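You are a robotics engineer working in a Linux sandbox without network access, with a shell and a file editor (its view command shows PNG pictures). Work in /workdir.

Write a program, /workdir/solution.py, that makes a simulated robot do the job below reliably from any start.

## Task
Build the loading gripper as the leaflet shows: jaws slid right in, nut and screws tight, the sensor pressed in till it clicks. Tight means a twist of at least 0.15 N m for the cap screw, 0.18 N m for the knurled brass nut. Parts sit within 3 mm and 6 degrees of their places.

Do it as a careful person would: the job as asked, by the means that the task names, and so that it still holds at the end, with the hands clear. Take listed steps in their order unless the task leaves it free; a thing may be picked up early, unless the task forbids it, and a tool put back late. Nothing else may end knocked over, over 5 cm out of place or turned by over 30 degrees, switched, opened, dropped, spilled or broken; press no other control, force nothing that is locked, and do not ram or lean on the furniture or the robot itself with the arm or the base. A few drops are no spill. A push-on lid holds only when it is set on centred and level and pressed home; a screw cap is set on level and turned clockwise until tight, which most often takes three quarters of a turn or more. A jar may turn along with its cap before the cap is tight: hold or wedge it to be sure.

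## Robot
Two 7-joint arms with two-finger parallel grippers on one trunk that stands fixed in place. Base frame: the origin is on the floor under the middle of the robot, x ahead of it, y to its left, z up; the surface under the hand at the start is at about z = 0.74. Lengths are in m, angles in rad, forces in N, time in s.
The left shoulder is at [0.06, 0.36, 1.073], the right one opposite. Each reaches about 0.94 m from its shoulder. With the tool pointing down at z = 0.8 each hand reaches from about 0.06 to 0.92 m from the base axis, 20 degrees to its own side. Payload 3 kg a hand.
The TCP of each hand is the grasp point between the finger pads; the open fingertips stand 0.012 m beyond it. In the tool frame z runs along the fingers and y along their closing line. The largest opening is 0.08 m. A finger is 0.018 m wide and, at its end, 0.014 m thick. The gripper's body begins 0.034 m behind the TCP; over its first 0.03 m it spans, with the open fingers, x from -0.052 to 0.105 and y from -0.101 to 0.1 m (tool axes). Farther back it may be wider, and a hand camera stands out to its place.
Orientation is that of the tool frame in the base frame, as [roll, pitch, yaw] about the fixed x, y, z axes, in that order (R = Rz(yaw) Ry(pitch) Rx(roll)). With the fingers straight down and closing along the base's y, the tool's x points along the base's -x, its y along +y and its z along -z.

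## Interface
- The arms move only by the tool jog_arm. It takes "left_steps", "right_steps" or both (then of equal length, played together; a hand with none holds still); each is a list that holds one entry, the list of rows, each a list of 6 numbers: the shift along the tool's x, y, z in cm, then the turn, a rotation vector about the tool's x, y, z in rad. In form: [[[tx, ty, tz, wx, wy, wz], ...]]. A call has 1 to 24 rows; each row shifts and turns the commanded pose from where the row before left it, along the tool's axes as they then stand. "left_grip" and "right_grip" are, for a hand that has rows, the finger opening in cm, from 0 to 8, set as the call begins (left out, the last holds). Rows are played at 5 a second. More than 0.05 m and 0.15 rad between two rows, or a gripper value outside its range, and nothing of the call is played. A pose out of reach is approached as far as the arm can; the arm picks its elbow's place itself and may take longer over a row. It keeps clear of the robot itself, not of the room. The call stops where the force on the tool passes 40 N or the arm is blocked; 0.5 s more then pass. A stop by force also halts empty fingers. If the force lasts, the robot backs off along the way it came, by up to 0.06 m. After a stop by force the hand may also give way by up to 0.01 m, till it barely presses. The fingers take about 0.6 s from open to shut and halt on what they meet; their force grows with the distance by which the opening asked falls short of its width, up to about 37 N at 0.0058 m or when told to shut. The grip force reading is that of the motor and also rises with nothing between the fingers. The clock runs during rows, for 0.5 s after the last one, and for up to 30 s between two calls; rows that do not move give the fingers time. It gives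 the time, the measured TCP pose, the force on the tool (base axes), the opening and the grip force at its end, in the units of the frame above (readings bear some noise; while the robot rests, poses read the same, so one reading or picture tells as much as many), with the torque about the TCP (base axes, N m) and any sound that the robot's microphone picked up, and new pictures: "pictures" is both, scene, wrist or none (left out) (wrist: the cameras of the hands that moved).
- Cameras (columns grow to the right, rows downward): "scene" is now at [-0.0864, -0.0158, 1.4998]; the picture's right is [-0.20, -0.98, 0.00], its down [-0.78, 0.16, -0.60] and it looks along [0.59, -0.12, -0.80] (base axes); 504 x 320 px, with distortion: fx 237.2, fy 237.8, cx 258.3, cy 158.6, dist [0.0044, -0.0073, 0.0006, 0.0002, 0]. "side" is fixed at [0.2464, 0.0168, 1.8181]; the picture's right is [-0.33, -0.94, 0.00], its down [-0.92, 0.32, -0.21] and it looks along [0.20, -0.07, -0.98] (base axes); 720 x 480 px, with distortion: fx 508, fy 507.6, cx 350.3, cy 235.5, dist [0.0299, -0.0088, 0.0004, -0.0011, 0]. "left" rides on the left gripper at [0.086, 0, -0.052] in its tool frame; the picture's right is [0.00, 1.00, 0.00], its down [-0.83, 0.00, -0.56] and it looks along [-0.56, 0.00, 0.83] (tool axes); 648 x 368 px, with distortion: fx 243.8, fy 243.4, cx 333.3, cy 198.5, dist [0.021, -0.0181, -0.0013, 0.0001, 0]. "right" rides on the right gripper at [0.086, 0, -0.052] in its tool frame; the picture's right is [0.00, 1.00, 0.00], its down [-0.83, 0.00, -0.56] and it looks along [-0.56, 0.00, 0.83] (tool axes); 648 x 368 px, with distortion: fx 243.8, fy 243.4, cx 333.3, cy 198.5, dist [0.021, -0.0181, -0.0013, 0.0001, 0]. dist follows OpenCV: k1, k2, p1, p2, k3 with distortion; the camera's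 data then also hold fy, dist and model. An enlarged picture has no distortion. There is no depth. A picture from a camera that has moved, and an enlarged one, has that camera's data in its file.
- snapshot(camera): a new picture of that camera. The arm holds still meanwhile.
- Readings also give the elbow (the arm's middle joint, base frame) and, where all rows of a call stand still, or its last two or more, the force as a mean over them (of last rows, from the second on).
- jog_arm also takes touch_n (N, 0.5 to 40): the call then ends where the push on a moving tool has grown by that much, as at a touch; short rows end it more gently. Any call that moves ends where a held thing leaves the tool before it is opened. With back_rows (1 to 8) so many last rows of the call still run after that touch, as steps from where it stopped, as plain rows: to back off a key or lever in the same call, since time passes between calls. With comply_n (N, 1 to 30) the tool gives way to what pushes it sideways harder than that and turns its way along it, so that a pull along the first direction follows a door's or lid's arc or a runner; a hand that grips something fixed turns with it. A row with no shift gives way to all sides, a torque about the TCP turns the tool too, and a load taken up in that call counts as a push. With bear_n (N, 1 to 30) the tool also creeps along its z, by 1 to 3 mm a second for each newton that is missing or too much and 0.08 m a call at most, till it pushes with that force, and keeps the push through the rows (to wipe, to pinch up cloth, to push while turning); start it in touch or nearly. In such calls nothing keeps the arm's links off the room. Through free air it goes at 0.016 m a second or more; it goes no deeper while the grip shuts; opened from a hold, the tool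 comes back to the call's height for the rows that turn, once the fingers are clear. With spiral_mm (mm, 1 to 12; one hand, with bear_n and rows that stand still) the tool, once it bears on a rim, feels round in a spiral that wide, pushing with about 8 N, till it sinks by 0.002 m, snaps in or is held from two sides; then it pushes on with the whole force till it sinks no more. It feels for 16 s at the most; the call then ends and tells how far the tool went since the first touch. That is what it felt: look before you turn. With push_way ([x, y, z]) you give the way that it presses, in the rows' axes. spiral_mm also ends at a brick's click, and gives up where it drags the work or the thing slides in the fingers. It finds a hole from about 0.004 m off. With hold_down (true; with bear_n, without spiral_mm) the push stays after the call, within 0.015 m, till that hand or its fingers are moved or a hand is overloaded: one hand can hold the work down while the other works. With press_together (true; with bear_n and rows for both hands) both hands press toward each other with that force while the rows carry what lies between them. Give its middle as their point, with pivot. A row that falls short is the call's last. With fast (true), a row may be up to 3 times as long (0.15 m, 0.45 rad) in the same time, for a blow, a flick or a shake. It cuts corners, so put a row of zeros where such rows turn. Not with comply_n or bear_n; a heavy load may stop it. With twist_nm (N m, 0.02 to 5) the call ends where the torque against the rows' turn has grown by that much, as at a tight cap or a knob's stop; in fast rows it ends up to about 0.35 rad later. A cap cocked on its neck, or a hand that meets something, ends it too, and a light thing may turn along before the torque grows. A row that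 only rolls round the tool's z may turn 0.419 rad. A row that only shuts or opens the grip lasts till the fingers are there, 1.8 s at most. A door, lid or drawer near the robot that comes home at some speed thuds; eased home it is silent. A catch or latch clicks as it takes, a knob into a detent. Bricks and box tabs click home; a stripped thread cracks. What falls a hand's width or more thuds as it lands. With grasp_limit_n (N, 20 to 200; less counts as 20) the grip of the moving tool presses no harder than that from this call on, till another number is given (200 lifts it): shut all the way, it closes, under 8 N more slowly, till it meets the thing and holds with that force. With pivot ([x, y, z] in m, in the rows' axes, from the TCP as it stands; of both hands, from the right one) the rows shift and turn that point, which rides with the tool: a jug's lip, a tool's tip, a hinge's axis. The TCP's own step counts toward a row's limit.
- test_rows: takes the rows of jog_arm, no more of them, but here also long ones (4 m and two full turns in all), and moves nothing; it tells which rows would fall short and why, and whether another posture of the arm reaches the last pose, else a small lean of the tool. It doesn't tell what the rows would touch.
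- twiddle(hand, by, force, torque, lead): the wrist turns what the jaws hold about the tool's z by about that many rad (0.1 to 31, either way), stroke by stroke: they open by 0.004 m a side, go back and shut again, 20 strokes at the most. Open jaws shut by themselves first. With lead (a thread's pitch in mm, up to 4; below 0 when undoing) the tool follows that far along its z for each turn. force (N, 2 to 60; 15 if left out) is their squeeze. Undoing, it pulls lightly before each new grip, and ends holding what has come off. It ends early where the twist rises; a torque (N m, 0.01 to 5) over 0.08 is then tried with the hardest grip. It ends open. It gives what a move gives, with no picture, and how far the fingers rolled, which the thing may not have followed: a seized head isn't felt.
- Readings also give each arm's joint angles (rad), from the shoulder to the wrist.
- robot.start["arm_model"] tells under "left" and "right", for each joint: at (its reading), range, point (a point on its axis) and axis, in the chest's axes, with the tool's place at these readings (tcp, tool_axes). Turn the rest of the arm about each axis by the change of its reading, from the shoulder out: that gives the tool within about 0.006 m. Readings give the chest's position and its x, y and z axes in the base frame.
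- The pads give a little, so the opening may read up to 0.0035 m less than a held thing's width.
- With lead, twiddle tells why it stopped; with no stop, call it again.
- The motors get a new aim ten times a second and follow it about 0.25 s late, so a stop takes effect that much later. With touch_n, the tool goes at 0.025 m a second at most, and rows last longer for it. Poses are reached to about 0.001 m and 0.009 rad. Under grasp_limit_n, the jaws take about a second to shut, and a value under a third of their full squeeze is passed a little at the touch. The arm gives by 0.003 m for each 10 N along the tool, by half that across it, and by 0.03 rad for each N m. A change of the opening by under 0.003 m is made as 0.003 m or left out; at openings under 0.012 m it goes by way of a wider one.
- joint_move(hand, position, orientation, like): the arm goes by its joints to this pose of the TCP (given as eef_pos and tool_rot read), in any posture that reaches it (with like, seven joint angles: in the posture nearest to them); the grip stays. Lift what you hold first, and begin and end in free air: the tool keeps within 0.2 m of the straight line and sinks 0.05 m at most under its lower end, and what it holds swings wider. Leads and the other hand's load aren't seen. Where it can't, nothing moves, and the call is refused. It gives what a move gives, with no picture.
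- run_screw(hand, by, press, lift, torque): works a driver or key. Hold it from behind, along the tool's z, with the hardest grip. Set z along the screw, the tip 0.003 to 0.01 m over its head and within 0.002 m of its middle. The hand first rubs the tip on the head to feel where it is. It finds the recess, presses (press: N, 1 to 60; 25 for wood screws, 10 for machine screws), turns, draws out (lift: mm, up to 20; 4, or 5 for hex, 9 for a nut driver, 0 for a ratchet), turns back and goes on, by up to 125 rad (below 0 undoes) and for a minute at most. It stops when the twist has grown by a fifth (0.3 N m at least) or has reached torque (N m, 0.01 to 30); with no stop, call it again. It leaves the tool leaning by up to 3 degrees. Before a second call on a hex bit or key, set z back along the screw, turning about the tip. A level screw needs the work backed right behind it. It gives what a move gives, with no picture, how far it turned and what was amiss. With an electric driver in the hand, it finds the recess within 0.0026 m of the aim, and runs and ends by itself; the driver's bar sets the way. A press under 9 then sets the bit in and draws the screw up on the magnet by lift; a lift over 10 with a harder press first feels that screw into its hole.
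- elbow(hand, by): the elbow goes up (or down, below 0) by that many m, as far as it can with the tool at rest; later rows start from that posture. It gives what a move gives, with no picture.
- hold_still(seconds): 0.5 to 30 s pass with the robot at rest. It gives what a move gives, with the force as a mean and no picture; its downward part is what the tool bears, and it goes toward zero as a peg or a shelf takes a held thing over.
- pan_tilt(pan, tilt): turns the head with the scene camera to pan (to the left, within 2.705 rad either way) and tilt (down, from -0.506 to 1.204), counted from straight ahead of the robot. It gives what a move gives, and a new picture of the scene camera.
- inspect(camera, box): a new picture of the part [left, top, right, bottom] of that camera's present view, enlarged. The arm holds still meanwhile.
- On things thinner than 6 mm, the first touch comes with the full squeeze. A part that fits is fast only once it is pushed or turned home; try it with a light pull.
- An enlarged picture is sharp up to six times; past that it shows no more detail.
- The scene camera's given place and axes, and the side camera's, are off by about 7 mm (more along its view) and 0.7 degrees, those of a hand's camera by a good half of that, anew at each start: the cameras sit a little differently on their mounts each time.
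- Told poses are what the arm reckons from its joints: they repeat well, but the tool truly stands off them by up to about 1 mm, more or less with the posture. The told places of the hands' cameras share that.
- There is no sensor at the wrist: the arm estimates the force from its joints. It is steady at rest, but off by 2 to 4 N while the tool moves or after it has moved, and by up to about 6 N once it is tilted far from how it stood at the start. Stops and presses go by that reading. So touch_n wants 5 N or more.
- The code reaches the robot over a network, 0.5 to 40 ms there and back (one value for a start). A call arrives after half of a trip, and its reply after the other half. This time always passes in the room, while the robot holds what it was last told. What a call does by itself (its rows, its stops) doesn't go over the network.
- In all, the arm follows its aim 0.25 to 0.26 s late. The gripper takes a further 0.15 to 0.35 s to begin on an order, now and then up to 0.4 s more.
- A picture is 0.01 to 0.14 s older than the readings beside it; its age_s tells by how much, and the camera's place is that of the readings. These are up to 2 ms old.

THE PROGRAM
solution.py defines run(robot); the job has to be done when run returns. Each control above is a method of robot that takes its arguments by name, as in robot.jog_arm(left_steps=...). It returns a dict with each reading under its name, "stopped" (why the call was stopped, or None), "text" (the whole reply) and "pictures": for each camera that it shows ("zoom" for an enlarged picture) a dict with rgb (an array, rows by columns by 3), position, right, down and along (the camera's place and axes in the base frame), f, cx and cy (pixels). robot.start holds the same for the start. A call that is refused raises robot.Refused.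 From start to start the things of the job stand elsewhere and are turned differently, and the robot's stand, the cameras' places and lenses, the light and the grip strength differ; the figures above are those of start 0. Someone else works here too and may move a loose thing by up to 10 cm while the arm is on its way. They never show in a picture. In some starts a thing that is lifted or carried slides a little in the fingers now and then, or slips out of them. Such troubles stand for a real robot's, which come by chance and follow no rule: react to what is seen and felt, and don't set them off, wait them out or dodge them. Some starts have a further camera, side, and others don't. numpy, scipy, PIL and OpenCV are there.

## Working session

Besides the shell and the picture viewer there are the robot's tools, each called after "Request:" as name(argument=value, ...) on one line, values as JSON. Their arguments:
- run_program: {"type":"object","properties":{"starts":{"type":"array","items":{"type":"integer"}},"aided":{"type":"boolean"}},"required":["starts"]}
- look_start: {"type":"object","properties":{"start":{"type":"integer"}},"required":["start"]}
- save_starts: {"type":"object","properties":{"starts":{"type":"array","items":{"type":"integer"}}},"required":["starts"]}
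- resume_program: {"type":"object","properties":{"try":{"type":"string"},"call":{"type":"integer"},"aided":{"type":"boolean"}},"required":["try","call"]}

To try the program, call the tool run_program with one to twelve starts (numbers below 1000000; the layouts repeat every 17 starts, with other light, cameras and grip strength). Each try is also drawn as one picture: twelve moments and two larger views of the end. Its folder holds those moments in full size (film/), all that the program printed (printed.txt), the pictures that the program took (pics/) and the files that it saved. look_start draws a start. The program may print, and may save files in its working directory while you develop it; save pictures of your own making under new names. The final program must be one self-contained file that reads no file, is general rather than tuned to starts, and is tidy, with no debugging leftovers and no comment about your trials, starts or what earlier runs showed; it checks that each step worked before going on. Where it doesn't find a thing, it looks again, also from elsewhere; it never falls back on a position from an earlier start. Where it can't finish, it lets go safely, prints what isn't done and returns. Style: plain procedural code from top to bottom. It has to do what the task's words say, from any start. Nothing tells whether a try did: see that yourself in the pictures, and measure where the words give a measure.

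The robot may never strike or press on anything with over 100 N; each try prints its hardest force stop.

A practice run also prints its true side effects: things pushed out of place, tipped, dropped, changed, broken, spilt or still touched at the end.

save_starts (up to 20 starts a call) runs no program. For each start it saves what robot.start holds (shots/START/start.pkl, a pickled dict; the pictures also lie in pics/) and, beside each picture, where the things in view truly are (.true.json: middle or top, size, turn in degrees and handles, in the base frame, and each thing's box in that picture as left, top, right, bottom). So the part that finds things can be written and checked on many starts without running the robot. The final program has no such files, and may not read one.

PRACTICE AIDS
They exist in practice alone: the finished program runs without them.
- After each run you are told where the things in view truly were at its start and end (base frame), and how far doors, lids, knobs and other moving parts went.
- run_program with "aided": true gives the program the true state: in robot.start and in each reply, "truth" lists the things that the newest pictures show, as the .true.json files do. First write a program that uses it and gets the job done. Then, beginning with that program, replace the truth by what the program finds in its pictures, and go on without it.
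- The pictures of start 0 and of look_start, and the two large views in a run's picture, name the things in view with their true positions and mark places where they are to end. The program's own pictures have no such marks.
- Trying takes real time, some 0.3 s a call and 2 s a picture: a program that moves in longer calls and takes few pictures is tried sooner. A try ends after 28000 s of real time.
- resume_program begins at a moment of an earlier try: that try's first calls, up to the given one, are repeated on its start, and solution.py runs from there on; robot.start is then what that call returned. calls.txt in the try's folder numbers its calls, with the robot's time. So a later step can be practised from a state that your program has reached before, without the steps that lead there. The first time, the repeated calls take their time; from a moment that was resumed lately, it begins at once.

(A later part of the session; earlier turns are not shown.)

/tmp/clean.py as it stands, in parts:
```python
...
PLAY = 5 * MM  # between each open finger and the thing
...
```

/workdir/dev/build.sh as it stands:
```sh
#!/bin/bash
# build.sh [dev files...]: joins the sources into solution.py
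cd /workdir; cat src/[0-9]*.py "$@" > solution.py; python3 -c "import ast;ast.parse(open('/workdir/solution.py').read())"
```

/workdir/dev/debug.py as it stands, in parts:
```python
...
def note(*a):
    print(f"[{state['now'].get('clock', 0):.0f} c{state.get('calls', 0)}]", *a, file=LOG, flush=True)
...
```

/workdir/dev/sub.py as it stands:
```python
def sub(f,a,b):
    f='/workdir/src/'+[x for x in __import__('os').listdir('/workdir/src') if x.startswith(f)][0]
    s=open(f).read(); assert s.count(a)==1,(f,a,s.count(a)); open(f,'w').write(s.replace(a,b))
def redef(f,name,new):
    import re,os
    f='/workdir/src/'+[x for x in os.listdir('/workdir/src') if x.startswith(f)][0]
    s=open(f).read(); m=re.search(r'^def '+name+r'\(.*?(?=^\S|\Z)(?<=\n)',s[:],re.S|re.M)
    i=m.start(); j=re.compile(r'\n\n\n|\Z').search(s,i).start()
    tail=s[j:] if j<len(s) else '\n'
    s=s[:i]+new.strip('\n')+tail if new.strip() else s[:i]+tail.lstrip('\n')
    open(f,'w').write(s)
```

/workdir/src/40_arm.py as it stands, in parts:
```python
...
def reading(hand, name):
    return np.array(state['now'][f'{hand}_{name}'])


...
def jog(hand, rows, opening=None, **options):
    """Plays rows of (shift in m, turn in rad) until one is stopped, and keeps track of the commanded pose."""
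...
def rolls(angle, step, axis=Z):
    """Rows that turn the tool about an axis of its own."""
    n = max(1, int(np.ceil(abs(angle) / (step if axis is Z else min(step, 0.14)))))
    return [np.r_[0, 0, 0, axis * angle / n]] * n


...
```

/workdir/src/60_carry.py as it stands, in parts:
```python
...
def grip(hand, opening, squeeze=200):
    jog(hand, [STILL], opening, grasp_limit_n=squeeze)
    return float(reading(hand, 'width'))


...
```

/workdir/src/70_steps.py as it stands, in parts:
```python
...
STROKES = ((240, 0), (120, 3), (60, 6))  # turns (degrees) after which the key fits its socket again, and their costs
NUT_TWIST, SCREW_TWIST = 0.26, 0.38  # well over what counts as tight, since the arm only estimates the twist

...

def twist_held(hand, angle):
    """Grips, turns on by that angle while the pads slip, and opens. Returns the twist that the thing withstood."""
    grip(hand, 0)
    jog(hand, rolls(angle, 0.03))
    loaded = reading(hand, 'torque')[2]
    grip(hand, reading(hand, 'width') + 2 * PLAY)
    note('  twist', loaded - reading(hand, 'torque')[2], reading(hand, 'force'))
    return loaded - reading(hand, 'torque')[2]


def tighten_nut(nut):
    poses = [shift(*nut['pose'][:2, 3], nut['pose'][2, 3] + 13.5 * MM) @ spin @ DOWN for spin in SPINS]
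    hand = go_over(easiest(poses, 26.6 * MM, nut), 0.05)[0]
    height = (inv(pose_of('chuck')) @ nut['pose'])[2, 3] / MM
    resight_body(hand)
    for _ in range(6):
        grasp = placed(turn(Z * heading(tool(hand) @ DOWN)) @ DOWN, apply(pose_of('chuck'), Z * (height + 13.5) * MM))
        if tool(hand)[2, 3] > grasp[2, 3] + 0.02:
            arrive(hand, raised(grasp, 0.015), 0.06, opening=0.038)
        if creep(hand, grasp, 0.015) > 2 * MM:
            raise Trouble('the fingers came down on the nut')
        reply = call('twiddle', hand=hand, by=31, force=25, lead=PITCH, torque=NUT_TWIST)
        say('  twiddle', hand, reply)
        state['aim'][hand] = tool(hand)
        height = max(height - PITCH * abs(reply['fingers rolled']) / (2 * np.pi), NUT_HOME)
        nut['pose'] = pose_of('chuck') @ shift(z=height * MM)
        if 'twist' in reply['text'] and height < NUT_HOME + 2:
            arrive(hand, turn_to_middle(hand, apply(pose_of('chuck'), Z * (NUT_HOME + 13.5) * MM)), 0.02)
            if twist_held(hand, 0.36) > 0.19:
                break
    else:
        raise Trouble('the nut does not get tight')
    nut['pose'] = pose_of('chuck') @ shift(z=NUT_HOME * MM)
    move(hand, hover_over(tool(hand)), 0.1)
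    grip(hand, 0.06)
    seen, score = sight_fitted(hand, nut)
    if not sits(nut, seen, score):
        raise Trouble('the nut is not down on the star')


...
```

```bash
cd /workdir && cut -c1-260 $(ls -d runs/048*)/log.txt | grep -v '  body\|arrive'
```

```text
[650 c355] free -0.06 [ 0.05 -0.03  0.12]
[651 c356] free -0.06 [ 0.18 -0.05  0.13]
[652 c357] free 0.06 [0.1  0.09 0.12]
[653 c358] free 0.06 [0.09 0.   0.06]
[654 c359] free 0.06 [0.07 0.06 0.02]
[655 c360] free -0.06 [-0.04  0.15  0.04]
[655 c360] [([0.61, 0.08, 0.853], None, {'yaw': 91.0, 'tilt': 0, 'foot_top_z': [0.847, 0.859]})] [([0.606, 0.089, 0.84], None, {'yaw': 26.0, 'tilt': 0, 'foot_top_z': [0.834, 0.847]})]
[656 c361] grip 27.6 [-0.08  0.01  0.15]
[657 c362] undo 0 106.8 [0.17 0.02 0.15] [{'yaw': 91.0, 'tilt': 0, 'foot_top_z': [0.847, 0.859]}, {'yaw': 26.0, 'tilt': 0, 'foot_top_z': [0.834, 0.847]}]
[658 c363] undo 1 108.5 [0.18 0.29 0.13] [{'yaw': 91.0, 'tilt': 0, 'foot_top_z': [0.847, 0.859]}, {'yaw': 26.0, 'tilt': 0, 'foot_top_z': [0.834, 0.847]}]
[658 c364] undo 2 110.2 [0.14 0.24 0.21] [{'yaw': 91.0, 'tilt': 0, 'foot_top_z': [0.847, 0.859]}, {'yaw': 26.0, 'tilt': 0, 'foot_top_z': [0.834, 0.847]}]
[659 c365] undo 3 111.8 [0.25 0.2  0.03] [{'yaw': 91.0, 'tilt': 0, 'foot_top_z': [0.847, 0.859]}, {'yaw': 27.0, 'tilt': 0, 'foot_top_z': [0.834, 0.847]}]
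[660 c366] undo 4 112.9 [ 0.01  0.04 -0.14] [{'yaw': 91.0, 'tilt': 0, 'foot_top_z': [0.847, 0.859]}, {'yaw': 27.0, 'tilt': 0, 'foot_top_z': [0.834, 0.847]}]
[660 c367] undo 5 114.7 [-0.03  0.36 -0.23] [{'yaw': 91.0, 'tilt': 0, 'foot_top_z': [0.847, 0.859]}, {'yaw': 27.0, 'tilt': 0, 'foot_top_z': [0.834, 0.847]}]
[661 c368] undo 6 116.2 [-0.02  0.16 -0.19] [{'yaw': 91.0, 'tilt': 0, 'foot_top_z': [0.847, 0.859]}, {'yaw': 27.0, 'tilt': 0, 'foot_top_z': [0.834, 0.847]}]
[662 c369] undo 7 117.9 [-0.04  0.15 -0.28] [{'yaw': 92.0, 'tilt': 0, 'foot_top_z': [0.847, 0.859]}, {'yaw': 27.0, 'tilt': 0, 'foot_top_z': [0.834, 0.847]}]
[663 c370] undo 8 119.8 [-0.01 -0.06 -0.25] [{'yaw': 92.0, 'tilt': 0, 'foot_top_z': [0.847, 0.859]}, {'yaw': 28.0, 'tilt': 0, 'foot_top_z': [0.834, 0.847]}]
[663 c371] undo 9 121.5 [ 0.   -0.03 -0.27] [{'yaw': 93.0, 'tilt': 0, 'foot_top_z': [0.847, 0.859]}, {'yaw': 28.0, 'tilt': 0, 'foot_top_z': [0.834, 0.847]}]
[664 c372] undo 10 123.1 [ 0.1   0.1  -0.23] [{'yaw': 93.0, 'tilt': 0, 'foot_top_z': [0.847, 0.859]}, {'yaw': 28.0, 'tilt': 0, 'foot_top_z': [0.834, 0.847]}]
[665 c373] undo 11 125.0 [-0.07  0.17 -0.22] [{'yaw': 93.0, 'tilt': 0, 'foot_top_z': [0.847, 0.859]}, {'yaw': 28.0, 'tilt': 0, 'foot_top_z': [0.834, 0.847]}]
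[666 c374] undo 12 126.6 [ 0.09  0.14 -0.08] [{'yaw': 94.0, 'tilt': 0, 'foot_top_z': [0.847, 0.859]}, {'yaw': 28.0, 'tilt': 0, 'foot_top_z': [0.834, 0.847]}]
[666 c375] undo 13 128.5 [-0.01  0.07 -0.14] [{'yaw': 94.0, 'tilt': 0, 'foot_top_z': [0.847, 0.859]}, {'yaw': 29.0, 'tilt': 0, 'foot_top_z': [0.834, 0.847]}]
[667 c376] open [0.01 0.23 0.07]
[668 c377] grip 27.2 [-0.08  0.29  0.  ]
[669 c378] do 0 127.4 [-0.04  0.04  0.11] [{'yaw': 94.0, 'tilt': 0, 'foot_top_z': [0.847, 0.859]}, {'yaw': 29.0, 'tilt': 0, 'foot_top_z': [0.834, 0.847]}]
[670 c379] do 1 125.7 [0.08 0.02 0.09] [{'yaw': 94.0, 'tilt': 0, 'foot_top_z': [0.847, 0.859]}, {'yaw': 29.0, 'tilt': 0, 'foot_top_z': [0.834, 0.847]}]
[671 c380] do 2 123.7 [ 0.08 -0.01  0.06] [{'yaw': 94.0, 'tilt': 0, 'foot_top_z': [0.847, 0.859]}, {'yaw': 29.0, 'tilt': 0, 'foot_top_z': [0.834, 0.847]}]
[672 c381] do 3 122.0 [ 0.03 -0.18 -0.04] [{'yaw': 94.0, 'tilt': 0, 'foot_top_z': [0.847, 0.859]}, {'yaw': 29.0, 'tilt': 0, 'foot_top_z': [0.834, 0.847]}]
[672 c382] do 4 120.3 [ 0.    0.1  -0.14] [{'yaw': 94.0, 'tilt': 0, 'foot_top_z': [0.847, 0.859]}, {'yaw': 29.0, 'tilt': 0, 'foot_top_z': [0.834, 0.847]}]
[673 c383] do 5 118.4 [ 0.28 -0.14 -0.16] [{'yaw': 94.0, 'tilt': 0, 'foot_top_z': [0.847, 0.859]}, {'yaw': 29.0, 'tilt': 0, 'foot_top_z': [0.834, 0.847]}]
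[674 c384] do 6 117.2 [0.26 0.02 0.19] [{'yaw': 94.0, 'tilt': 0, 'foot_top_z': [0.847, 0.859]}, {'yaw': 29.0, 'tilt': 0, 'foot_top_z': [0.834, 0.847]}]
[674 c385] do 7 115.8 [0.18 0.05 0.31] [{'yaw': 94.0, 'tilt': 0, 'foot_top_z': [0.847, 0.859]}, {'yaw': 29.0, 'tilt': 0, 'foot_top_z': [0.834, 0.847]}]
[675 c386] do 8 114.2 [0.15 0.3  0.39] [{'yaw': 94.0, 'tilt': 0, 'foot_top_z': [0.847, 0.859]}, {'yaw': 28.0, 'tilt': 0, 'foot_top_z': [0.834, 0.847]}]
[676 c387] do 9 112.6 [0.04 0.05 0.44] [{'yaw': 93.0, 'tilt': 0, 'foot_top_z': [0.847, 0.859]}, {'yaw': 28.0, 'tilt': 0, 'foot_top_z': [0.834, 0.847]}]
[677 c388] do 10 110.9 [0.11 0.11 0.32] [{'yaw': 93.0, 'tilt': 0, 'foot_top_z': [0.847, 0.859]}, {'yaw': 28.0, 'tilt': 0, 'foot_top_z': [0.834, 0.847]}]
[677 c389] do 11 109.1 [0.23 0.3  0.18] [{'yaw': 93.0, 'tilt': 0, 'foot_top_z': [0.847, 0.859]}, {'yaw': 28.0, 'tilt': 0, 'foot_top_z': [0.834, 0.847]}]
[678 c390] do 12 107.2 [0.09 0.09 0.21] [{'yaw': 92.0, 'tilt': 0, 'foot_top_z': [0.847, 0.859]}, {'yaw': 28.0, 'tilt': 0, 'foot_top_z': [0.834, 0.847]}]
[679 c391] do 13 105.6 [-0.03  0.17  0.31] [{'yaw': 92.0, 'tilt': 0, 'foot_top_z': [0.847, 0.859]}, {'yaw': 27.0, 'tilt': 0, 'foot_top_z': [0.834, 0.847]}]
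[680 c392] do 14 103.7 [-0.03  0.07  0.33] [{'yaw': 92.0, 'tilt': 0, 'foot_top_z': [0.847, 0.859]}, {'yaw': 27.0, 'tilt': 0, 'foot_top_z': [0.834, 0.847]}]
[680 c393] do 15 102.0 [0.25 0.21 0.2 ] [{'yaw': 92.0, 'tilt': 0, 'foot_top_z': [0.847, 0.859]}, {'yaw': 27.0, 'tilt': 0, 'foot_top_z': [0.834, 0.847]}]
[681 c394] do 16 100.3 [0.31 0.01 0.25] [{'yaw': 92.0, 'tilt': 0, 'foot_top_z': [0.847, 0.859]}, {'yaw': 27.0, 'tilt': 0, 'foot_top_z': [0.834, 0.847]}]
[682 c395] do 17 98.4 [0.07 0.08 0.23] [{'yaw': 92.0, 'tilt': 0, 'foot_top_z': [0.847, 0.859]}, {'yaw': 27.0, 'tilt': 0, 'foot_top_z': [0.834, 0.847]}]
[682 c396] do 18 96.7 [ 0.04 -0.13  0.11] [{'yaw': 91.0, 'tilt': 0, 'foot_top_z': [0.847, 0.859]}, {'yaw': 27.0, 'tilt': 0, 'foot_top_z': [0.834, 0.847]}]
[683 c397] do 19 95.1 [0.03 0.02 0.13] [{'yaw': 91.0, 'tilt': 0, 'foot_top_z': [0.847, 0.859]}, {'yaw': 27.0, 'tilt': 0, 'foot_top_z': [0.834, 0.847]}]
[684 c398] do 20 93.3 [0.11 0.13 0.11] [{'yaw': 91.0, 'tilt': 0, 'foot_top_z': [0.847, 0.859]}, {'yaw': 27.0, 'tilt': 0, 'foot_top_z': [0.834, 0.847]}]
[685 c399] do 21 91.3 [-0.05  0.03  0.15] [{'yaw': 91.0, 'tilt': 0, 'foot_top_z': [0.847, 0.859]}, {'yaw': 27.0, 'tilt': 0, 'foot_top_z': [0.834, 0.847]}]
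[685 c400] do 22 89.6 [ 0.11 -0.06  0.19] [{'yaw': 91.0, 'tilt': 0, 'foot_top_z': [0.847, 0.859]}, {'yaw': 27.0, 'tilt': 0, 'foot_top_z': [0.834, 0.847]}]
[686 c401] do 23 88.1 [-0.02  0.14  0.17] [{'yaw': 91.0, 'tilt': 0, 'foot_top_z': [0.847, 0.859]}, {'yaw': 27.0, 'tilt': 0, 'foot_top_z': [0.834, 0.847]}]
[687 c402] do 24 86.0 [0.15 0.07 0.09] [{'yaw': 91.0, 'tilt': 0, 'foot_top_z': [0.847, 0.859]}, {'yaw': 27.0, 'tilt': 0, 'foot_top_z': [0.834, 0.847]}]
[688 c403] do 25 84.3 [ 0.16 -0.06  0.04] [{'yaw': 91.0, 'tilt': 0, 'foot_top_z': [0.847, 0.859]}, {'yaw': 27.0, 'tilt': 0, 'foot_top_z': [0.834, 0.847]}]
[689 c404] open [ 0.13 -0.06  0.03]
```

```bash
cd /workdir && cat > /tmp/ed.py <<'EOF'
exec(open('dev/sub.py').read())
redef('70','twist_held','''
def twist_held(hand):
    """Grips, turns on bit by bit while the pads slip over the knurls, and opens. Returns the greatest twist that the nut withstood."""
    grip(hand, 0)
    loaded = [jog(hand, rolls(0.12, 0.03))[f'{hand}_torque'][2] for _ in range(5)]
    grip(hand, reading(hand, 'width') + 2 * PLAY)
    note('  twist', max(loaded) - reading(hand, 'torque')[2], np.array(loaded) - reading(hand, 'torque')[2])
    return max(loaded) - reading(hand, 'torque')[2]
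''')
sub('70',"twist_held(hand, 0.36) > 0.19","twist_held(hand) > NUT_TWIST")
sub('70',"NUT_TWIST, SCREW_TWIST = 0.26, 0.38","NUT_TWIST, SCREW_TWIST = 0.25, 0.38")
EOF
python3 /tmp/ed.py; dev/build.sh dev/debug.py; rm -rf runs/03[0-9]_start*/pics runs/04[0-4]_start*/pics
```

```text
(no output)
```

Request:
run_program(starts=[34,36,37,38,39,40,41,42,43,44])

```text
start 34: the program ran to its end; ended at 1332 s after 871 calls; force stops 1, the hardest at 40 N; side effects: none; picture: runs/049_start34/film.png
truly, at the start (base frame, m): base jaw middle [0.61, 0.056, 0.757], turned 103.0 degrees; gripper finger middle [0.346, 0.01, 0.765], turned -73.0 degrees; base jaw middle [0.527, 0.054, 0.757], turned 45.0 degrees; gripper finger middle [0.441, 0.242, 0.765], turned -120.0 degrees; base jaw middle [0.513, 0.163, 0.757], turned -36.0 degrees; gripper finger middle [0.522, 0.292, 0.765], turned -138.0 degrees; bronze ring middle [0.522, -0.184, 0.752], turned 47.0 degrees; blue buffer middle [0.384, 0.171, 0.747], turned -87.0 degrees; pusher star middle [0.42, -0.188, 0.747], turned -148.0 degrees; cap screw middle [0.588, -0.203, 0.745], turned 140.0 degrees; cap screw middle [0.414, -0.303, 0.745], turned 37.0 degrees; cap screw middle [0.562, -0.339, 0.745], turned 153.0 degrees; knurled brass nut middle [0.442, -0.463, 0.746], turned 117.0 degrees; green sensor middle [0.565, -0.5, 0.749], turned 10.0 degrees; cross-handled hex key middle [0.652, -0.345, 0.798], turned -83.0 degrees; screw rack middle [0.51, -0.34, 0.754], turned -90.0 degrees
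truly, at the end (base frame, m): base jaw middle [0.518, -0.07, 0.813], turned 179.0 degrees; gripper finger middle [0.516, -0.071, 0.848], turned 178.0 degrees; base jaw middle [0.581, -0.106, 0.813], turned -61.0 degrees; gripper finger middle [0.582, -0.108, 0.848], turned -61.0 degrees; base jaw middle [0.581, -0.034, 0.813], turned 59.0 degrees; gripper finger middle [0.582, -0.032, 0.848], turned 59.0 degrees; bronze ring middle [0.56, -0.07, 0.808], turned 45.0 degrees; blue buffer middle [0.56, -0.07, 0.827], turned -117.0 degrees; pusher star middle [0.57, -0.07, 0.84], turned -90.0 degrees; cap screw middle [0.583, -0.111, 0.828], turned -176.0 degrees; cap screw middle [0.584, -0.029, 0.828], turned -35.0 degrees; cap screw middle [0.512, -0.07, 0.828], turned 56.0 degrees; knurled brass nut middle [0.56, -0.07, 0.853], turned -166.0 degrees; green sensor middle [0.509, 0.018, 0.801], turned 152.0 degrees; screw rack middle [0.51, -0.34, 0.754], turned -90.0 degrees; cross-handled hex key middle [0.652, -0.343, 0.799], turned -83.0 degrees
Trouble: the nut is not where it was.
Trouble: the key has slid in the fingers.
The loading gripper is built.

start 36: the program ran to its end; ended at 1391 s after 935 calls; force stops 0; side effects: none; picture: runs/049_start36/film.png
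truly, at the start (base frame, m): base jaw middle [0.441, 0.103, 0.757], turned -15.0 degrees; gripper finger middle [0.641, 0.115, 0.765], turned -172.0 degrees; base jaw middle [0.428, 0.168, 0.757], turned -25.0 degrees; gripper finger middle [0.425, 0.287, 0.765], turned -16.0 degrees; base jaw middle [0.548, 0.266, 0.757], turned -43.0 degrees; gripper finger middle [0.319, 0.264, 0.765], turned 126.0 degrees; bronze ring middle [0.295, 0.073, 0.752], turned -139.0 degrees; blue buffer middle [0.532, 0.122, 0.747], turned 102.0 degrees; pusher star middle [0.326, -0.278, 0.747], turned 58.0 degrees; cap screw middle [0.379, -0.053, 0.745], turned -105.0 degrees; cap screw middle [0.39, -0.121, 0.745], turned 19.0 degrees; cap screw middle [0.568, -0.284, 0.745], turned 99.0 degrees; knurled brass nut middle [0.405, -0.391, 0.746], turned 74.0 degrees; green sensor middle [0.46, -0.352, 0.771], turned -90.0 degrees; cross-handled hex key middle [0.633, -0.251, 0.798], turned -115.0 degrees; key stand middle [0.633, -0.251, 0.76], turned -115.0 degrees
truly, at the end (base frame, m): base jaw middle [0.53, -0.056, 0.813], turned -61.0 degrees; gripper finger middle [0.532, 0.018, 0.848], turned 59.0 degrees; base jaw middle [0.468, -0.02, 0.813], turned 179.0 degrees; gripper finger middle [0.466, -0.02, 0.848], turned 179.0 degrees; base jaw middle [0.531, 0.016, 0.813], turned 59.0 degrees; gripper finger middle [0.531, -0.058, 0.848], turned -61.0 degrees; bronze ring middle [0.51, -0.02, 0.808], turned 164.0 degrees; blue buffer middle [0.51, -0.02, 0.827], turned 76.0 degrees; pusher star middle [0.505, -0.029, 0.84], turned 150.0 degrees; cap screw middle [0.534, 0.021, 0.828], turned -72.0 degrees; cap screw middle [0.462, -0.02, 0.828], turned 117.0 degrees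; cap screw middle [0.533, -0.061, 0.828], turned -107.0 degrees; knurled brass nut middle [0.51, -0.02, 0.853], turned -104.0 degrees; green sensor middle [0.459, 0.068, 0.801], turned -30.0 degrees; screw rack middle [0.46, -0.29, 0.754], turned -90.0 degrees; plated sleeve middle [0.375, -0.71, 0.769], turned -16.0 degrees
Trouble: the buffer is not where it was.
Trouble: the buffer has slid in the fingers.
Trouble: the nut slipped out of the right hand.
Trouble: the nut slipped out of the right hand.
Trouble: the nut slipped out of the left hand.
Trouble: the screw slipped out of the right hand.
The loading gripper is built.

start 37: the program ran to its end; ended at 1484 s after 982 calls; force stops 0; side effects: none; picture: runs/049_start37/film.png
truly, at the start (base frame, m): base jaw middle [0.641, 0.177, 0.757], turned -14.0 degrees; gripper finger middle [0.715, 0.382, 0.765], turned -167.0 degrees; base jaw middle [0.559, 0.26, 0.757], turned 139.0 degrees; gripper finger middle [0.485, 0.207, 0.765], turned -114.0 degrees; base jaw middle [0.713, 0.456, 0.757], turned -78.0 degrees; gripper finger middle [0.484, 0.412, 0.765], turned 161.0 degrees; bronze ring middle [0.586, 0.434, 0.752], turned 11.0 degrees; blue buffer middle [0.705, 0.208, 0.747], turned 62.0 degrees; pusher star middle [0.455, 0.095, 0.747], turned 0.0 degrees; cap screw middle [0.71, -0.098, 0.745], turned -106.0 degrees; cap screw middle [0.611, -0.043, 0.745], turned 132.0 degrees; cap screw middle [0.647, -0.183, 0.745], turned -136.0 degrees; knurled brass nut middle [0.498, -0.29, 0.746], turned -168.0 degrees; green sensor middle [0.67, -0.275, 0.749], turned -92.0 degrees; cross-handled hex key middle [0.735, -0.178, 0.798], turned -107.0 degrees; key stand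 middle [0.735, -0.178, 0.76], turned -107.0 degrees
truly, at the end (base frame, m): base jaw middle [0.631, 0.044, 0.813], turned -61.0 degrees; gripper finger middle [0.566, 0.08, 0.848], turned 179.0 degrees; base jaw middle [0.631, 0.116, 0.813], turned 59.0 degrees; gripper finger middle [0.632, 0.042, 0.848], turned -61.0 degrees; base jaw middle [0.568, 0.08, 0.813], turned 179.0 degrees; gripper finger middle [0.632, 0.118, 0.848], turned 59.0 degrees; bronze ring middle [0.61, 0.08, 0.808], turned -76.0 degrees; blue buffer middle [0.61, 0.08, 0.827], turned -28.0 degrees; pusher star middle [0.62, 0.08, 0.84], turned -90.0 degrees; cap screw middle [0.562, 0.08, 0.828], turned 85.0 degrees; cap screw middle [0.634, 0.121, 0.828], turned -10.0 degrees; cap screw middle [0.633, 0.039, 0.828], turned 176.0 degrees; knurled brass nut middle [0.61, 0.08, 0.853], turned -140.0 degrees; green sensor middle [0.559, 0.168, 0.801], turned 41.0 degrees; plated sleeve middle [0.475, -0.61, 0.769], turned -16.0 degrees; plated sleeve middle [0.547, -0.61, 0.769], turned 95.0 degrees
Trouble: the nut is not where it was.
Trouble: the sensor slipped out of the right hand.
Trouble: the sensor slipped out of the left hand.
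The loading gripper is built.

start 38: the program ran to its end; ended at 1525 s after 957 calls; force stops 0; side effects: none; picture: runs/049_start38/film.png
truly, at the start (base frame, m): base jaw middle [0.384, 0.07, 0.757], turned -88.0 degrees; gripper finger middle [0.507, 0.298, 0.765], turned 8.0 degrees; base jaw middle [0.531, 0.108, 0.757], turned 159.0 degrees; gripper finger middle [0.588, 0.275, 0.765], turned 43.0 degrees; base jaw middle [0.444, 0.185, 0.757], turned 35.0 degrees; gripper finger middle [0.647, 0.041, 0.765], turned 8.0 degrees; bronze ring middle [0.339, -0.043, 0.752], turned -17.0 degrees; blue buffer middle [0.447, 0.103, 0.747], turned 119.0 degrees; pusher star middle [0.443, -0.163, 0.747], turned 49.0 degrees; cap screw middle [0.447, -0.256, 0.745], turned -163.0 degrees; cap screw middle [0.407, -0.265, 0.745], turned 176.0 degrees; cap screw middle [0.381, -0.331, 0.745], turned 145.0 degrees; knurled brass nut middle [0.508, -0.484, 0.746], turned -153.0 degrees; green sensor middle [0.591, -0.375, 0.749], turned -63.0 degrees; cross-handled hex key middle [0.605, -0.249, 0.798], turned -67.0 degrees; screw rack middle [0.51, -0.34, 0.754], turned -90.0 degrees
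truly, at the end (base frame, m): base jaw middle [0.581, -0.106, 0.813], turned -61.0 degrees; gripper finger middle [0.516, -0.069, 0.848], turned -179.0 degrees; base jaw middle [0.518, -0.07, 0.813], turned 180.0 degrees; gripper finger middle [0.582, -0.032, 0.848], turned 59.0 degrees; base jaw middle [0.581, -0.033, 0.813], turned 59.0 degrees; gripper finger middle [0.582, -0.108, 0.848], turned -61.0 degrees; bronze ring middle [0.56, -0.07, 0.808], turned 2.0 degrees; blue buffer middle [0.56, -0.07, 0.827], turned 131.0 degrees; pusher star middle [0.57, -0.07, 0.84], turned -89.0 degrees; cap screw middle [0.584, -0.111, 0.828], turned -179.0 degrees; cap screw middle [0.512, -0.07, 0.828], turned 81.0 degrees; cap screw middle [0.584, -0.028, 0.828], turned -70.0 degrees; knurled brass nut middle [0.56, -0.07, 0.853], turned -93.0 degrees; green sensor middle [0.509, 0.018, 0.801], turned -162.0 degrees; screw rack middle [0.51, -0.34, 0.754], turned -90.0 degrees; cross-handled hex key middle [0.603, -0.247, 0.799], turned -67.0 degrees
Trouble: the jaw is not where it was.
Trouble: the jaw slipped out of the left hand.
Trouble: the jaw sticks in its slot.
Trouble: the sensor has slid in the fingers.
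The loading gripper is built.

start 39: the program ran to its end; ended at 1423 s after 923 calls; force stops 0; side effects: none; picture: runs/049_start39/film.png
truly, at the start (base frame, m): base jaw middle [0.516, 0.146, 0.757], turned -11.0 degrees; gripper finger middle [0.6, 0.119, 0.765], turned -161.0 degrees; base jaw middle [0.559, 0.23, 0.757], turned 167.0 degrees; gripper finger middle [0.389, 0.344, 0.765], turned 172.0 degrees; base jaw middle [0.485, 0.367, 0.757], turned -144.0 degrees; gripper finger middle [0.557, 0.332, 0.765], turned -109.0 degrees; bronze ring middle [0.418, 0.139, 0.752], turned -71.0 degrees; blue buffer middle [0.615, 0.055, 0.747], turned 1.0 degrees; pusher star middle [0.41, -0.128, 0.747], turned 26.0 degrees; cap screw middle [0.498, -0.161, 0.745], turned 126.0 degrees; cap screw middle [0.613, -0.138, 0.745], turned 55.0 degrees; cap screw middle [0.402, -0.396, 0.745], turned 25.0 degrees; knurled brass nut middle [0.295, -0.232, 0.746], turned 130.0 degrees; green sensor middle [0.527, -0.451, 0.749], turned -61.0 degrees; cross-handled hex key middle [0.579, -0.313, 0.798], turned -83.0 degrees; key stand middle [0.579, -0.313, 0.76], turned -83.0 degrees
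truly, at the end (base frame, m): base jaw middle [0.531, -0.056, 0.813], turned -61.0 degrees; gripper finger middle [0.532, 0.018, 0.848], turned 59.0 degrees; base jaw middle [0.531, 0.016, 0.813], turned 59.0 degrees; gripper finger middle [0.532, -0.057, 0.848], turned -62.0 degrees; base jaw middle [0.468, -0.02, 0.813], turned 180.0 degrees; gripper finger middle [0.466, -0.02, 0.848], turned 180.0 degrees; bronze ring middle [0.51, -0.02, 0.808], turned -76.0 degrees; blue buffer middle [0.51, -0.02, 0.827], turned -104.0 degrees; pusher star middle [0.505, -0.011, 0.84], turned 30.0 degrees; cap screw middle [0.534, 0.022, 0.828], turned -27.0 degrees; cap screw middle [0.534, -0.061, 0.828], turned -163.0 degrees; cap screw middle [0.462, -0.02, 0.828], turned 90.0 degrees; knurled brass nut middle [0.51, -0.02, 0.853], turned -144.0 degrees; green sensor middle [0.459, 0.068, 0.801], turned 86.0 degrees; cross-handled hex key middle [0.578, -0.311, 0.799], turned -83.0 degrees; screw rack middle [0.46, -0.29, 0.754], turned -90.0 degrees
Trouble: the buffer has slid in the fingers.
Trouble: the screw slipped out of the right hand.
The loading gripper is built.

start 40: the program ran to its end; ended at 1636 s after 987 calls; force stops 0; side effects: none; picture: runs/049_start40/film.png
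truly, at the start (base frame, m): base jaw middle [0.627, 0.225, 0.757], turned 115.0 degrees; gripper finger middle [0.593, -0.064, 0.765], turned -29.0 degrees; base jaw middle [0.342, 0.261, 0.757], turned 112.0 degrees; gripper finger middle [0.616, 0.314, 0.765], turned -178.0 degrees; base jaw middle [0.404, 0.431, 0.757], turned 88.0 degrees; gripper finger middle [0.662, 0.148, 0.765], turned 169.0 degrees; bronze ring middle [0.486, -0.09, 0.752], turned -116.0 degrees; blue buffer middle [0.381, -0.042, 0.747], turned -143.0 degrees; pusher star middle [0.413, -0.321, 0.747], turned 169.0 degrees; cap screw middle [0.582, -0.126, 0.745], turned 10.0 degrees; cap screw middle [0.458, -0.215, 0.745], turned 120.0 degrees; cap screw middle [0.616, -0.29, 0.745], turned -46.0 degrees; knurled brass nut middle [0.412, -0.247, 0.746], turned 2.0 degrees; green sensor middle [0.718, -0.293, 0.749], turned 15.0 degrees; cross-handled hex key middle [0.685, -0.189, 0.798], turned -98.0 degrees; screw rack middle [0.51, -0.24, 0.754], turned -90.0 degrees
truly, at the end (base frame, m): base jaw middle [0.581, 0.066, 0.813], turned 59.0 degrees; gripper finger middle [0.582, -0.008, 0.848], turned -61.0 degrees; base jaw middle [0.581, -0.006, 0.813], turned -61.0 degrees; gripper finger middle [0.516, 0.03, 0.848], turned 178.0 degrees; base jaw middle [0.518, 0.03, 0.813], turned 179.0 degrees; gripper finger middle [0.582, 0.069, 0.848], turned 59.0 degrees; bronze ring middle [0.56, 0.03, 0.808], turned -104.0 degrees; blue buffer middle [0.56, 0.03, 0.827], turned -122.0 degrees; pusher star middle [0.555, 0.022, 0.84], turned 150.0 degrees; cap screw middle [0.512, 0.03, 0.828], turned 74.0 degrees; cap screw middle [0.584, -0.011, 0.828], turned -150.0 degrees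; cap screw middle [0.584, 0.072, 0.828], turned 22.0 degrees; knurled brass nut middle [0.56, 0.03, 0.853], turned 23.0 degrees; green sensor middle [0.509, 0.118, 0.801], turned 116.0 degrees; plated sleeve middle [0.425, -0.66, 0.769], turned -16.0 degrees; plated sleeve middle [0.497, -0.66, 0.769], turned 95.0 degrees
Trouble: the finger slipped out of the left hand.
Trouble: the finger slipped out of the right hand.
Trouble: the finger slipped out of the right hand.
Trouble: the screw slipped out of the right hand.
The loading gripper is built.

start 41: the program ran to its end; ended at 1512 s after 1015 calls; force stops 0; side effects: none; picture: runs/049_start41/film.png
truly, at the start (base frame, m): base jaw middle [0.778, 0.149, 0.757], turned -39.0 degrees; gripper finger middle [0.626, 0.246, 0.765], turned -164.0 degrees; base jaw middle [0.531, 0.305, 0.757], turned 83.0 degrees; gripper finger middle [0.766, 0.359, 0.765], turned 120.0 degrees; base jaw middle [0.657, 0.342, 0.757], turned -134.0 degrees; gripper finger middle [0.644, 0.144, 0.765], turned -9.0 degrees; bronze ring middle [0.456, 0.174, 0.752], turned -116.0 degrees; blue buffer middle [0.805, 0.23, 0.747], turned -144.0 degrees; pusher star middle [0.487, 0.085, 0.747], turned 107.0 degrees; cap screw middle [0.66, -0.123, 0.745], turned 105.0 degrees; cap screw middle [0.497, -0.127, 0.745], turned 141.0 degrees; cap screw middle [0.613, -0.151, 0.745], turned 66.0 degrees; knurled brass nut middle [0.489, -0.336, 0.746], turned 8.0 degrees; green sensor middle [0.549, -0.308, 0.749], turned 123.0 degrees; cross-handled hex key middle [0.796, -0.147, 0.798], turned -79.0 degrees; screw rack middle [0.527, -0.159, 0.754], turned -106.0 degrees
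truly, at the end (base frame, m): base jaw middle [0.681, -0.006, 0.813], turned -61.0 degrees; gripper finger middle [0.616, 0.03, 0.848], turned 179.0 degrees; base jaw middle [0.681, 0.066, 0.813], turned 59.0 degrees; gripper finger middle [0.682, 0.068, 0.848], turned 59.0 degrees; base jaw middle [0.618, 0.03, 0.813], turned 179.0 degrees; gripper finger middle [0.682, -0.008, 0.848], turned -61.0 degrees; bronze ring middle [0.66, 0.03, 0.808], turned -105.0 degrees; blue buffer middle [0.66, 0.03, 0.827], turned -174.0 degrees; pusher star middle [0.655, 0.038, 0.84], turned 30.0 degrees; cap screw middle [0.612, 0.03, 0.828], turned 47.0 degrees; cap screw middle [0.684, -0.011, 0.828], turned -156.0 degrees; cap screw middle [0.684, 0.071, 0.828], turned -64.0 degrees; knurled brass nut middle [0.66, 0.03, 0.853], turned 56.0 degrees; green sensor middle [0.609, 0.118, 0.801], turned 62.0 degrees; plated sleeve middle [0.525, -0.66, 0.769], turned -16.0 degrees; plated sleeve middle [0.597, -0.66, 0.769], turned 95.0 degrees
Trouble: the jaw has slid in the fingers.
Trouble: the jaw sticks in its slot.
Trouble: the star has slid in the fingers.
Trouble: it does not go down.
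The loading gripper is built.

start 42: the program ran to its end; ended at 1705 s after 1102 calls; force stops 0; side effects: none; picture: runs/049_start42/film.png
truly, at the start (base frame, m): base jaw middle [0.626, 0.256, 0.757], turned -42.0 degrees; gripper finger middle [0.538, 0.435, 0.765], turned -135.0 degrees; base jaw middle [0.718, 0.33, 0.757], turned 149.0 degrees; gripper finger middle [0.606, 0.077, 0.765], turned -167.0 degrees; base jaw middle [0.811, 0.437, 0.757], turned 122.0 degrees; gripper finger middle [0.603, 0.335, 0.765], turned 97.0 degrees; bronze ring middle [0.722, 0.265, 0.752], turned -158.0 degrees; blue buffer middle [0.722, 0.497, 0.747], turned -33.0 degrees; pusher star middle [0.67, -0.044, 0.747], turned -90.0 degrees; cap screw middle [0.632, -0.169, 0.745], turned 103.0 degrees; cap screw middle [0.543, -0.118, 0.763], turned -88.0 degrees; cap screw middle [0.756, -0.174, 0.745], turned -175.0 degrees; knurled brass nut middle [0.645, -0.371, 0.746], turned -25.0 degrees; green sensor middle [0.694, -0.165, 0.749], turned 69.0 degrees; screw rack middle [0.544, -0.143, 0.754], turned -88.0 degrees; cross-handled hex key middle [0.836, -0.196, 0.798], turned -81.0 degrees
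truly, at the end (base frame, m): base jaw middle [0.731, 0.044, 0.813], turned -61.0 degrees; gripper finger middle [0.731, 0.042, 0.848], turned -61.0 degrees; base jaw middle [0.668, 0.08, 0.813], turned 179.0 degrees; gripper finger middle [0.666, 0.081, 0.848], turned 180.0 degrees; base jaw middle [0.731, 0.117, 0.813], turned 59.0 degrees; gripper finger middle [0.732, 0.119, 0.848], turned 59.0 degrees; bronze ring middle [0.71, 0.08, 0.808], turned -158.0 degrees; blue buffer middle [0.71, 0.08, 0.827], turned -78.0 degrees; pusher star middle [0.705, 0.071, 0.84], turned 150.0 degrees; cap screw middle [0.662, 0.08, 0.828], turned 82.0 degrees; cap screw middle [0.734, 0.122, 0.828], turned 116.0 degrees; cap screw middle [0.734, 0.039, 0.828], turned -162.0 degrees; knurled brass nut middle [0.71, 0.08, 0.853], turned 26.0 degrees; green sensor middle [0.659, 0.168, 0.801], turned 58.0 degrees; plated sleeve middle [0.575, -0.61, 0.769], turned -16.0 degrees; plated sleeve middle [0.575, -0.68, 0.769], turned -53.0 degrees
Trouble: the jaw sticks in its slot.
Trouble: the finger slipped out of the left hand.
Trouble: the finger slipped out of the left hand.
Trouble: the key has slid in the fingers.
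Trouble: the key has slid in the fingers.
Trouble: the key has slid in the fingers.
Trouble: the key has slid in the fingers.
Trouble: the sensor is not where it was.
The loading gripper is built.

start 43: the program ran to its end; ended at 1418 s after 909 calls; force stops 0; side effects: none; picture: runs/049_start43/film.png
truly, at the start (base frame, m): base jaw middle [0.502, -0.045, 0.757], turned -41.0 degrees; gripper finger middle [0.643, 0.128, 0.765], turned 154.0 degrees; base jaw middle [0.714, 0.06, 0.757], turned -142.0 degrees; gripper finger middle [0.557, 0.144, 0.765], turned -158.0 degrees; base jaw middle [0.54, 0.26, 0.757], turned -98.0 degrees; gripper finger middle [0.681, 0.201, 0.765], turned 0.0 degrees; bronze ring middle [0.398, 0.026, 0.752], turned -139.0 degrees; blue buffer middle [0.416, -0.047, 0.747], turned 64.0 degrees; pusher star middle [0.663, -0.224, 0.747], turned -155.0 degrees; cap screw middle [0.459, -0.165, 0.745], turned -169.0 degrees; cap screw middle [0.485, -0.24, 0.745], turned 177.0 degrees; cap screw middle [0.393, -0.235, 0.745], turned 141.0 degrees; knurled brass nut middle [0.497, -0.514, 0.746], turned -154.0 degrees; green sensor middle [0.517, -0.445, 0.749], turned 159.0 degrees; cross-handled hex key middle [0.629, -0.372, 0.798], turned -83.0 degrees; screw rack middle [0.56, -0.34, 0.754], turned -90.0 degrees
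truly, at the end (base frame, m): base jaw middle [0.631, -0.106, 0.813], turned -61.0 degrees; gripper finger middle [0.632, -0.032, 0.848], turned 58.0 degrees; base jaw middle [0.568, -0.07, 0.813], turned 179.0 degrees; gripper finger middle [0.566, -0.07, 0.848], turned 179.0 degrees; base jaw middle [0.631, -0.034, 0.813], turned 59.0 degrees; gripper finger middle [0.632, -0.108, 0.848], turned -62.0 degrees; bronze ring middle [0.61, -0.07, 0.808], turned -109.0 degrees; blue buffer middle [0.61, -0.07, 0.827], turned 51.0 degrees; pusher star middle [0.605, -0.078, 0.84], turned 149.0 degrees; cap screw middle [0.634, -0.029, 0.828], turned -58.0 degrees; cap screw middle [0.634, -0.111, 0.828], turned -138.0 degrees; cap screw middle [0.562, -0.07, 0.828], turned 61.0 degrees; knurled brass nut middle [0.61, -0.07, 0.853], turned -96.0 degrees; green sensor middle [0.559, 0.018, 0.801], turned 49.0 degrees; cross-handled hex key middle [0.63, -0.372, 0.798], turned -83.0 degrees; screw rack middle [0.56, -0.34, 0.754], turned -90.0 degrees
Trouble: the key has slid in the fingers.
The loading gripper is built.

start 44: the program ran to its end; ended at 1397 s after 922 calls; force stops 0; side effects: none; picture: runs/049_start44/film.png
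truly, at the start (base frame, m): base jaw middle [0.579, 0.121, 0.757], turned 106.0 degrees; gripper finger middle [0.472, 0.133, 0.765], turned -101.0 degrees; base jaw middle [0.545, 0.241, 0.757], turned 180.0 degrees; gripper finger middle [0.447, 0.35, 0.765], turned 141.0 degrees; base jaw middle [0.413, 0.229, 0.757], turned -14.0 degrees; gripper finger middle [0.655, 0.385, 0.765], turned 123.0 degrees; bronze ring middle [0.302, 0.058, 0.752], turned 31.0 degrees; blue buffer middle [0.326, 0.147, 0.747], turned 20.0 degrees; pusher star middle [0.338, -0.073, 0.747], turned -35.0 degrees; cap screw middle [0.342, 0.001, 0.745], turned 157.0 degrees; cap screw middle [0.474, -0.158, 0.763], turned -79.0 degrees; cap screw middle [0.365, -0.268, 0.746], turned 178.0 degrees; knurled brass nut middle [0.364, -0.178, 0.746], turned -123.0 degrees; green sensor middle [0.451, -0.321, 0.749], turned 161.0 degrees; cross-handled hex key middle [0.638, -0.225, 0.798], turned -80.0 degrees; key stand middle [0.638, -0.225, 0.76], turned -80.0 degrees
truly, at the end (base frame, m): base jaw middle [0.468, -0.02, 0.813], turned 179.0 degrees; gripper finger middle [0.466, -0.02, 0.848], turned 179.0 degrees; base jaw middle [0.531, 0.017, 0.813], turned 59.0 degrees; gripper finger middle [0.532, -0.058, 0.848], turned -61.0 degrees; base jaw middle [0.531, -0.056, 0.813], turned -61.0 degrees; gripper finger middle [0.531, 0.019, 0.848], turned 56.0 degrees; bronze ring middle [0.51, -0.02, 0.808], turned 4.0 degrees; blue buffer middle [0.51, -0.02, 0.827], turned -9.0 degrees; pusher star middle [0.505, -0.012, 0.84], turned 30.0 degrees; cap screw middle [0.534, -0.061, 0.828], turned -141.0 degrees; cap screw middle [0.534, 0.022, 0.828], turned 122.0 degrees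; cap screw middle [0.462, -0.02, 0.828], turned 50.0 degrees; knurled brass nut middle [0.51, -0.02, 0.853], turned -82.0 degrees; green sensor middle [0.459, 0.068, 0.801], turned 49.0 degrees; plated sleeve middle [0.375, -0.71, 0.769], turned -16.0 degrees; plated sleeve middle [0.447, -0.71, 0.769], turned 95.0 degrees
The loading gripper is built.
```

```bash
cd /workdir; for d in runs/049_start*; do echo "== $d"; grep -h '  twist\|star ahead\|HEARD.*snap\|BUG\|REFUSED' $d/log.txt | cut -c1-140; grep -h 'STOP' $d/log.txt | grep -v 'torque\|held thing' | cut -c1-200; done
```

```text
== runs/049_start34
[305 c229] star ahead 1.7072940007409627
[528 c290]   twist 0.33 [0.3  0.33 0.33 0.25 0.16]
[536 c299] star ahead -0.22981793877790127
[651 c400] REFUSED [ 0.045 -0.408  0.072  2.958 -1.981  0.274 -0.824] [ 0.513  0.857  0.155  1.062 -0.203  1.882 -3.264] [ 0.403 -0.3    0.9
[757 c453] REFUSED [ 2.367  1.297 -2.105  2.587  0.831  1.271  0.421] [ 0.734 -0.196  0.031  2.431 -1.404  0.849 -1.115] [ 0.422 -0.223  1.0
[1274 c813] HEARD ['heard: snap']
[1274 c813] STOP jog_arm stopped in row 19 (right hand): the force on the tool passed its limit at 40 N (the readings are from after the stop); the commanded pose is now the measured one
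== runs/049_start36
[316 c246] star ahead 2.629898501488329
[646 c369]   twist 0.48 [0.36 0.48 0.41 0.42 0.36]
[652 c378] star ahead -0.138132521264106
[926 c576] REFUSED [ 0.361 -0.159  0.005  2.628  0.309  0.948  0.593] [ 0.203  0.479  0.073  1.993  1.024  1.291 -2.455] [ 0.391 -0.195  0.9
[1341 c887] HEARD ['heard: snap']
== runs/049_start37
[330 c249] star ahead 3.731004143687344
[344 c262] star ahead 1.757887664574505
[565 c323]   twist 0.58 [0.32 0.41 0.58 0.44 0.25]
[572 c332] star ahead -0.17877719377837298
[1462 c962] HEARD ['heard: snap']
== runs/049_start38
[495 c299] star ahead 1.5625773054065586
[692 c344]   twist 0.43 [0.1  0.   0.34 0.43 0.31]
[701 c353] star ahead 0.823401756557906
[1434 c876] REFUSED [ 0.204 -0.431 -0.038  2.519  0.677  1.395  0.99 ] [ 2.326  0.549 -1.549  2.134 -0.474  0.82   1.657] [ 0.387 -0.185  1.
[1475 c909] HEARD ['heard: snap']
== runs/049_start39
[378 c275] star ahead 2.2064513601912426
[619 c343]   twist 0.62 [0.39 0.62 0.62 0.4  0.32]
[625 c352] star ahead -0.8088506609537353
[1370 c876] HEARD ['heard: snap']
== runs/049_start40
[372 c251] star ahead 2.2867222433776346
[580 c297]   twist 0.58 [0.32 0.41 0.58 0.43 0.36]
[587 c306] star ahead -0.22221811816029421
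[1614 c967] HEARD ['heard: snap']
== runs/049_start41
[364 c275] star ahead 1.9999081588388934
[570 c322]   twist 0.5900000000000001 [0.34 0.59 0.31 0.31 0.19]
[576 c331] star ahead 0.1623057695375537
[1457 c967] HEARD ['heard: snap']
== runs/049_start42
[304 c240] star ahead 1.733729835531085
[508 c287]   twist 0.42000000000000004 [0.22 0.42 0.41 0.12 0.19]
[519 c297] star ahead -0.4338197849555498
[1650 c1054] HEARD ['heard: snap']
== runs/049_start43
[379 c251] star ahead 2.0682892989493813
[588 c297]   twist 0.6300000000000001 [0.37 0.63 0.5  0.43 0.07]
[594 c306] star ahead -0.6597522153450104
[782 c465] REFUSED [ 0.291  0.    -0.136  2.456  0.429  0.881  0.845] [ 0.065  0.702  0.096  1.617  0.889  1.439 -2.362] [ 0.491 -0.249  0.9
[1357 c851] HEARD ['heard: snap']
== runs/049_start44
[298 c228] star ahead 1.8947474436131961
[499 c274]   twist 0.42 [0.38 0.42 0.34 0.27 0.19]
[506 c283] star ahead -0.339396670162904
[652 c413] REFUSED [ 0.262 -0.784  0.026  2.676  0.157  1.719  0.274] [ 2.831  1.362 -1.829  2.466  0.462  1.02   1.087] [ 0.254 -0.269  1.0
[654 c414] REFUSED [ 1.484  0.26  -0.843  2.578  0.286  1.356  0.707] [ 2.831  1.362 -1.829  2.466  0.462  1.02   1.087] [ 0.248 -0.203  0.8
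[739 c468] REFUSED [ 0.185 -0.19   0.023  2.667  0.363  0.92   0.66 ] [ 0.204  0.476  0.073  1.997  1.024  1.288 -2.457] [ 0.406 -0.248  0.9
[1346 c871] HEARD ['heard: snap']
```

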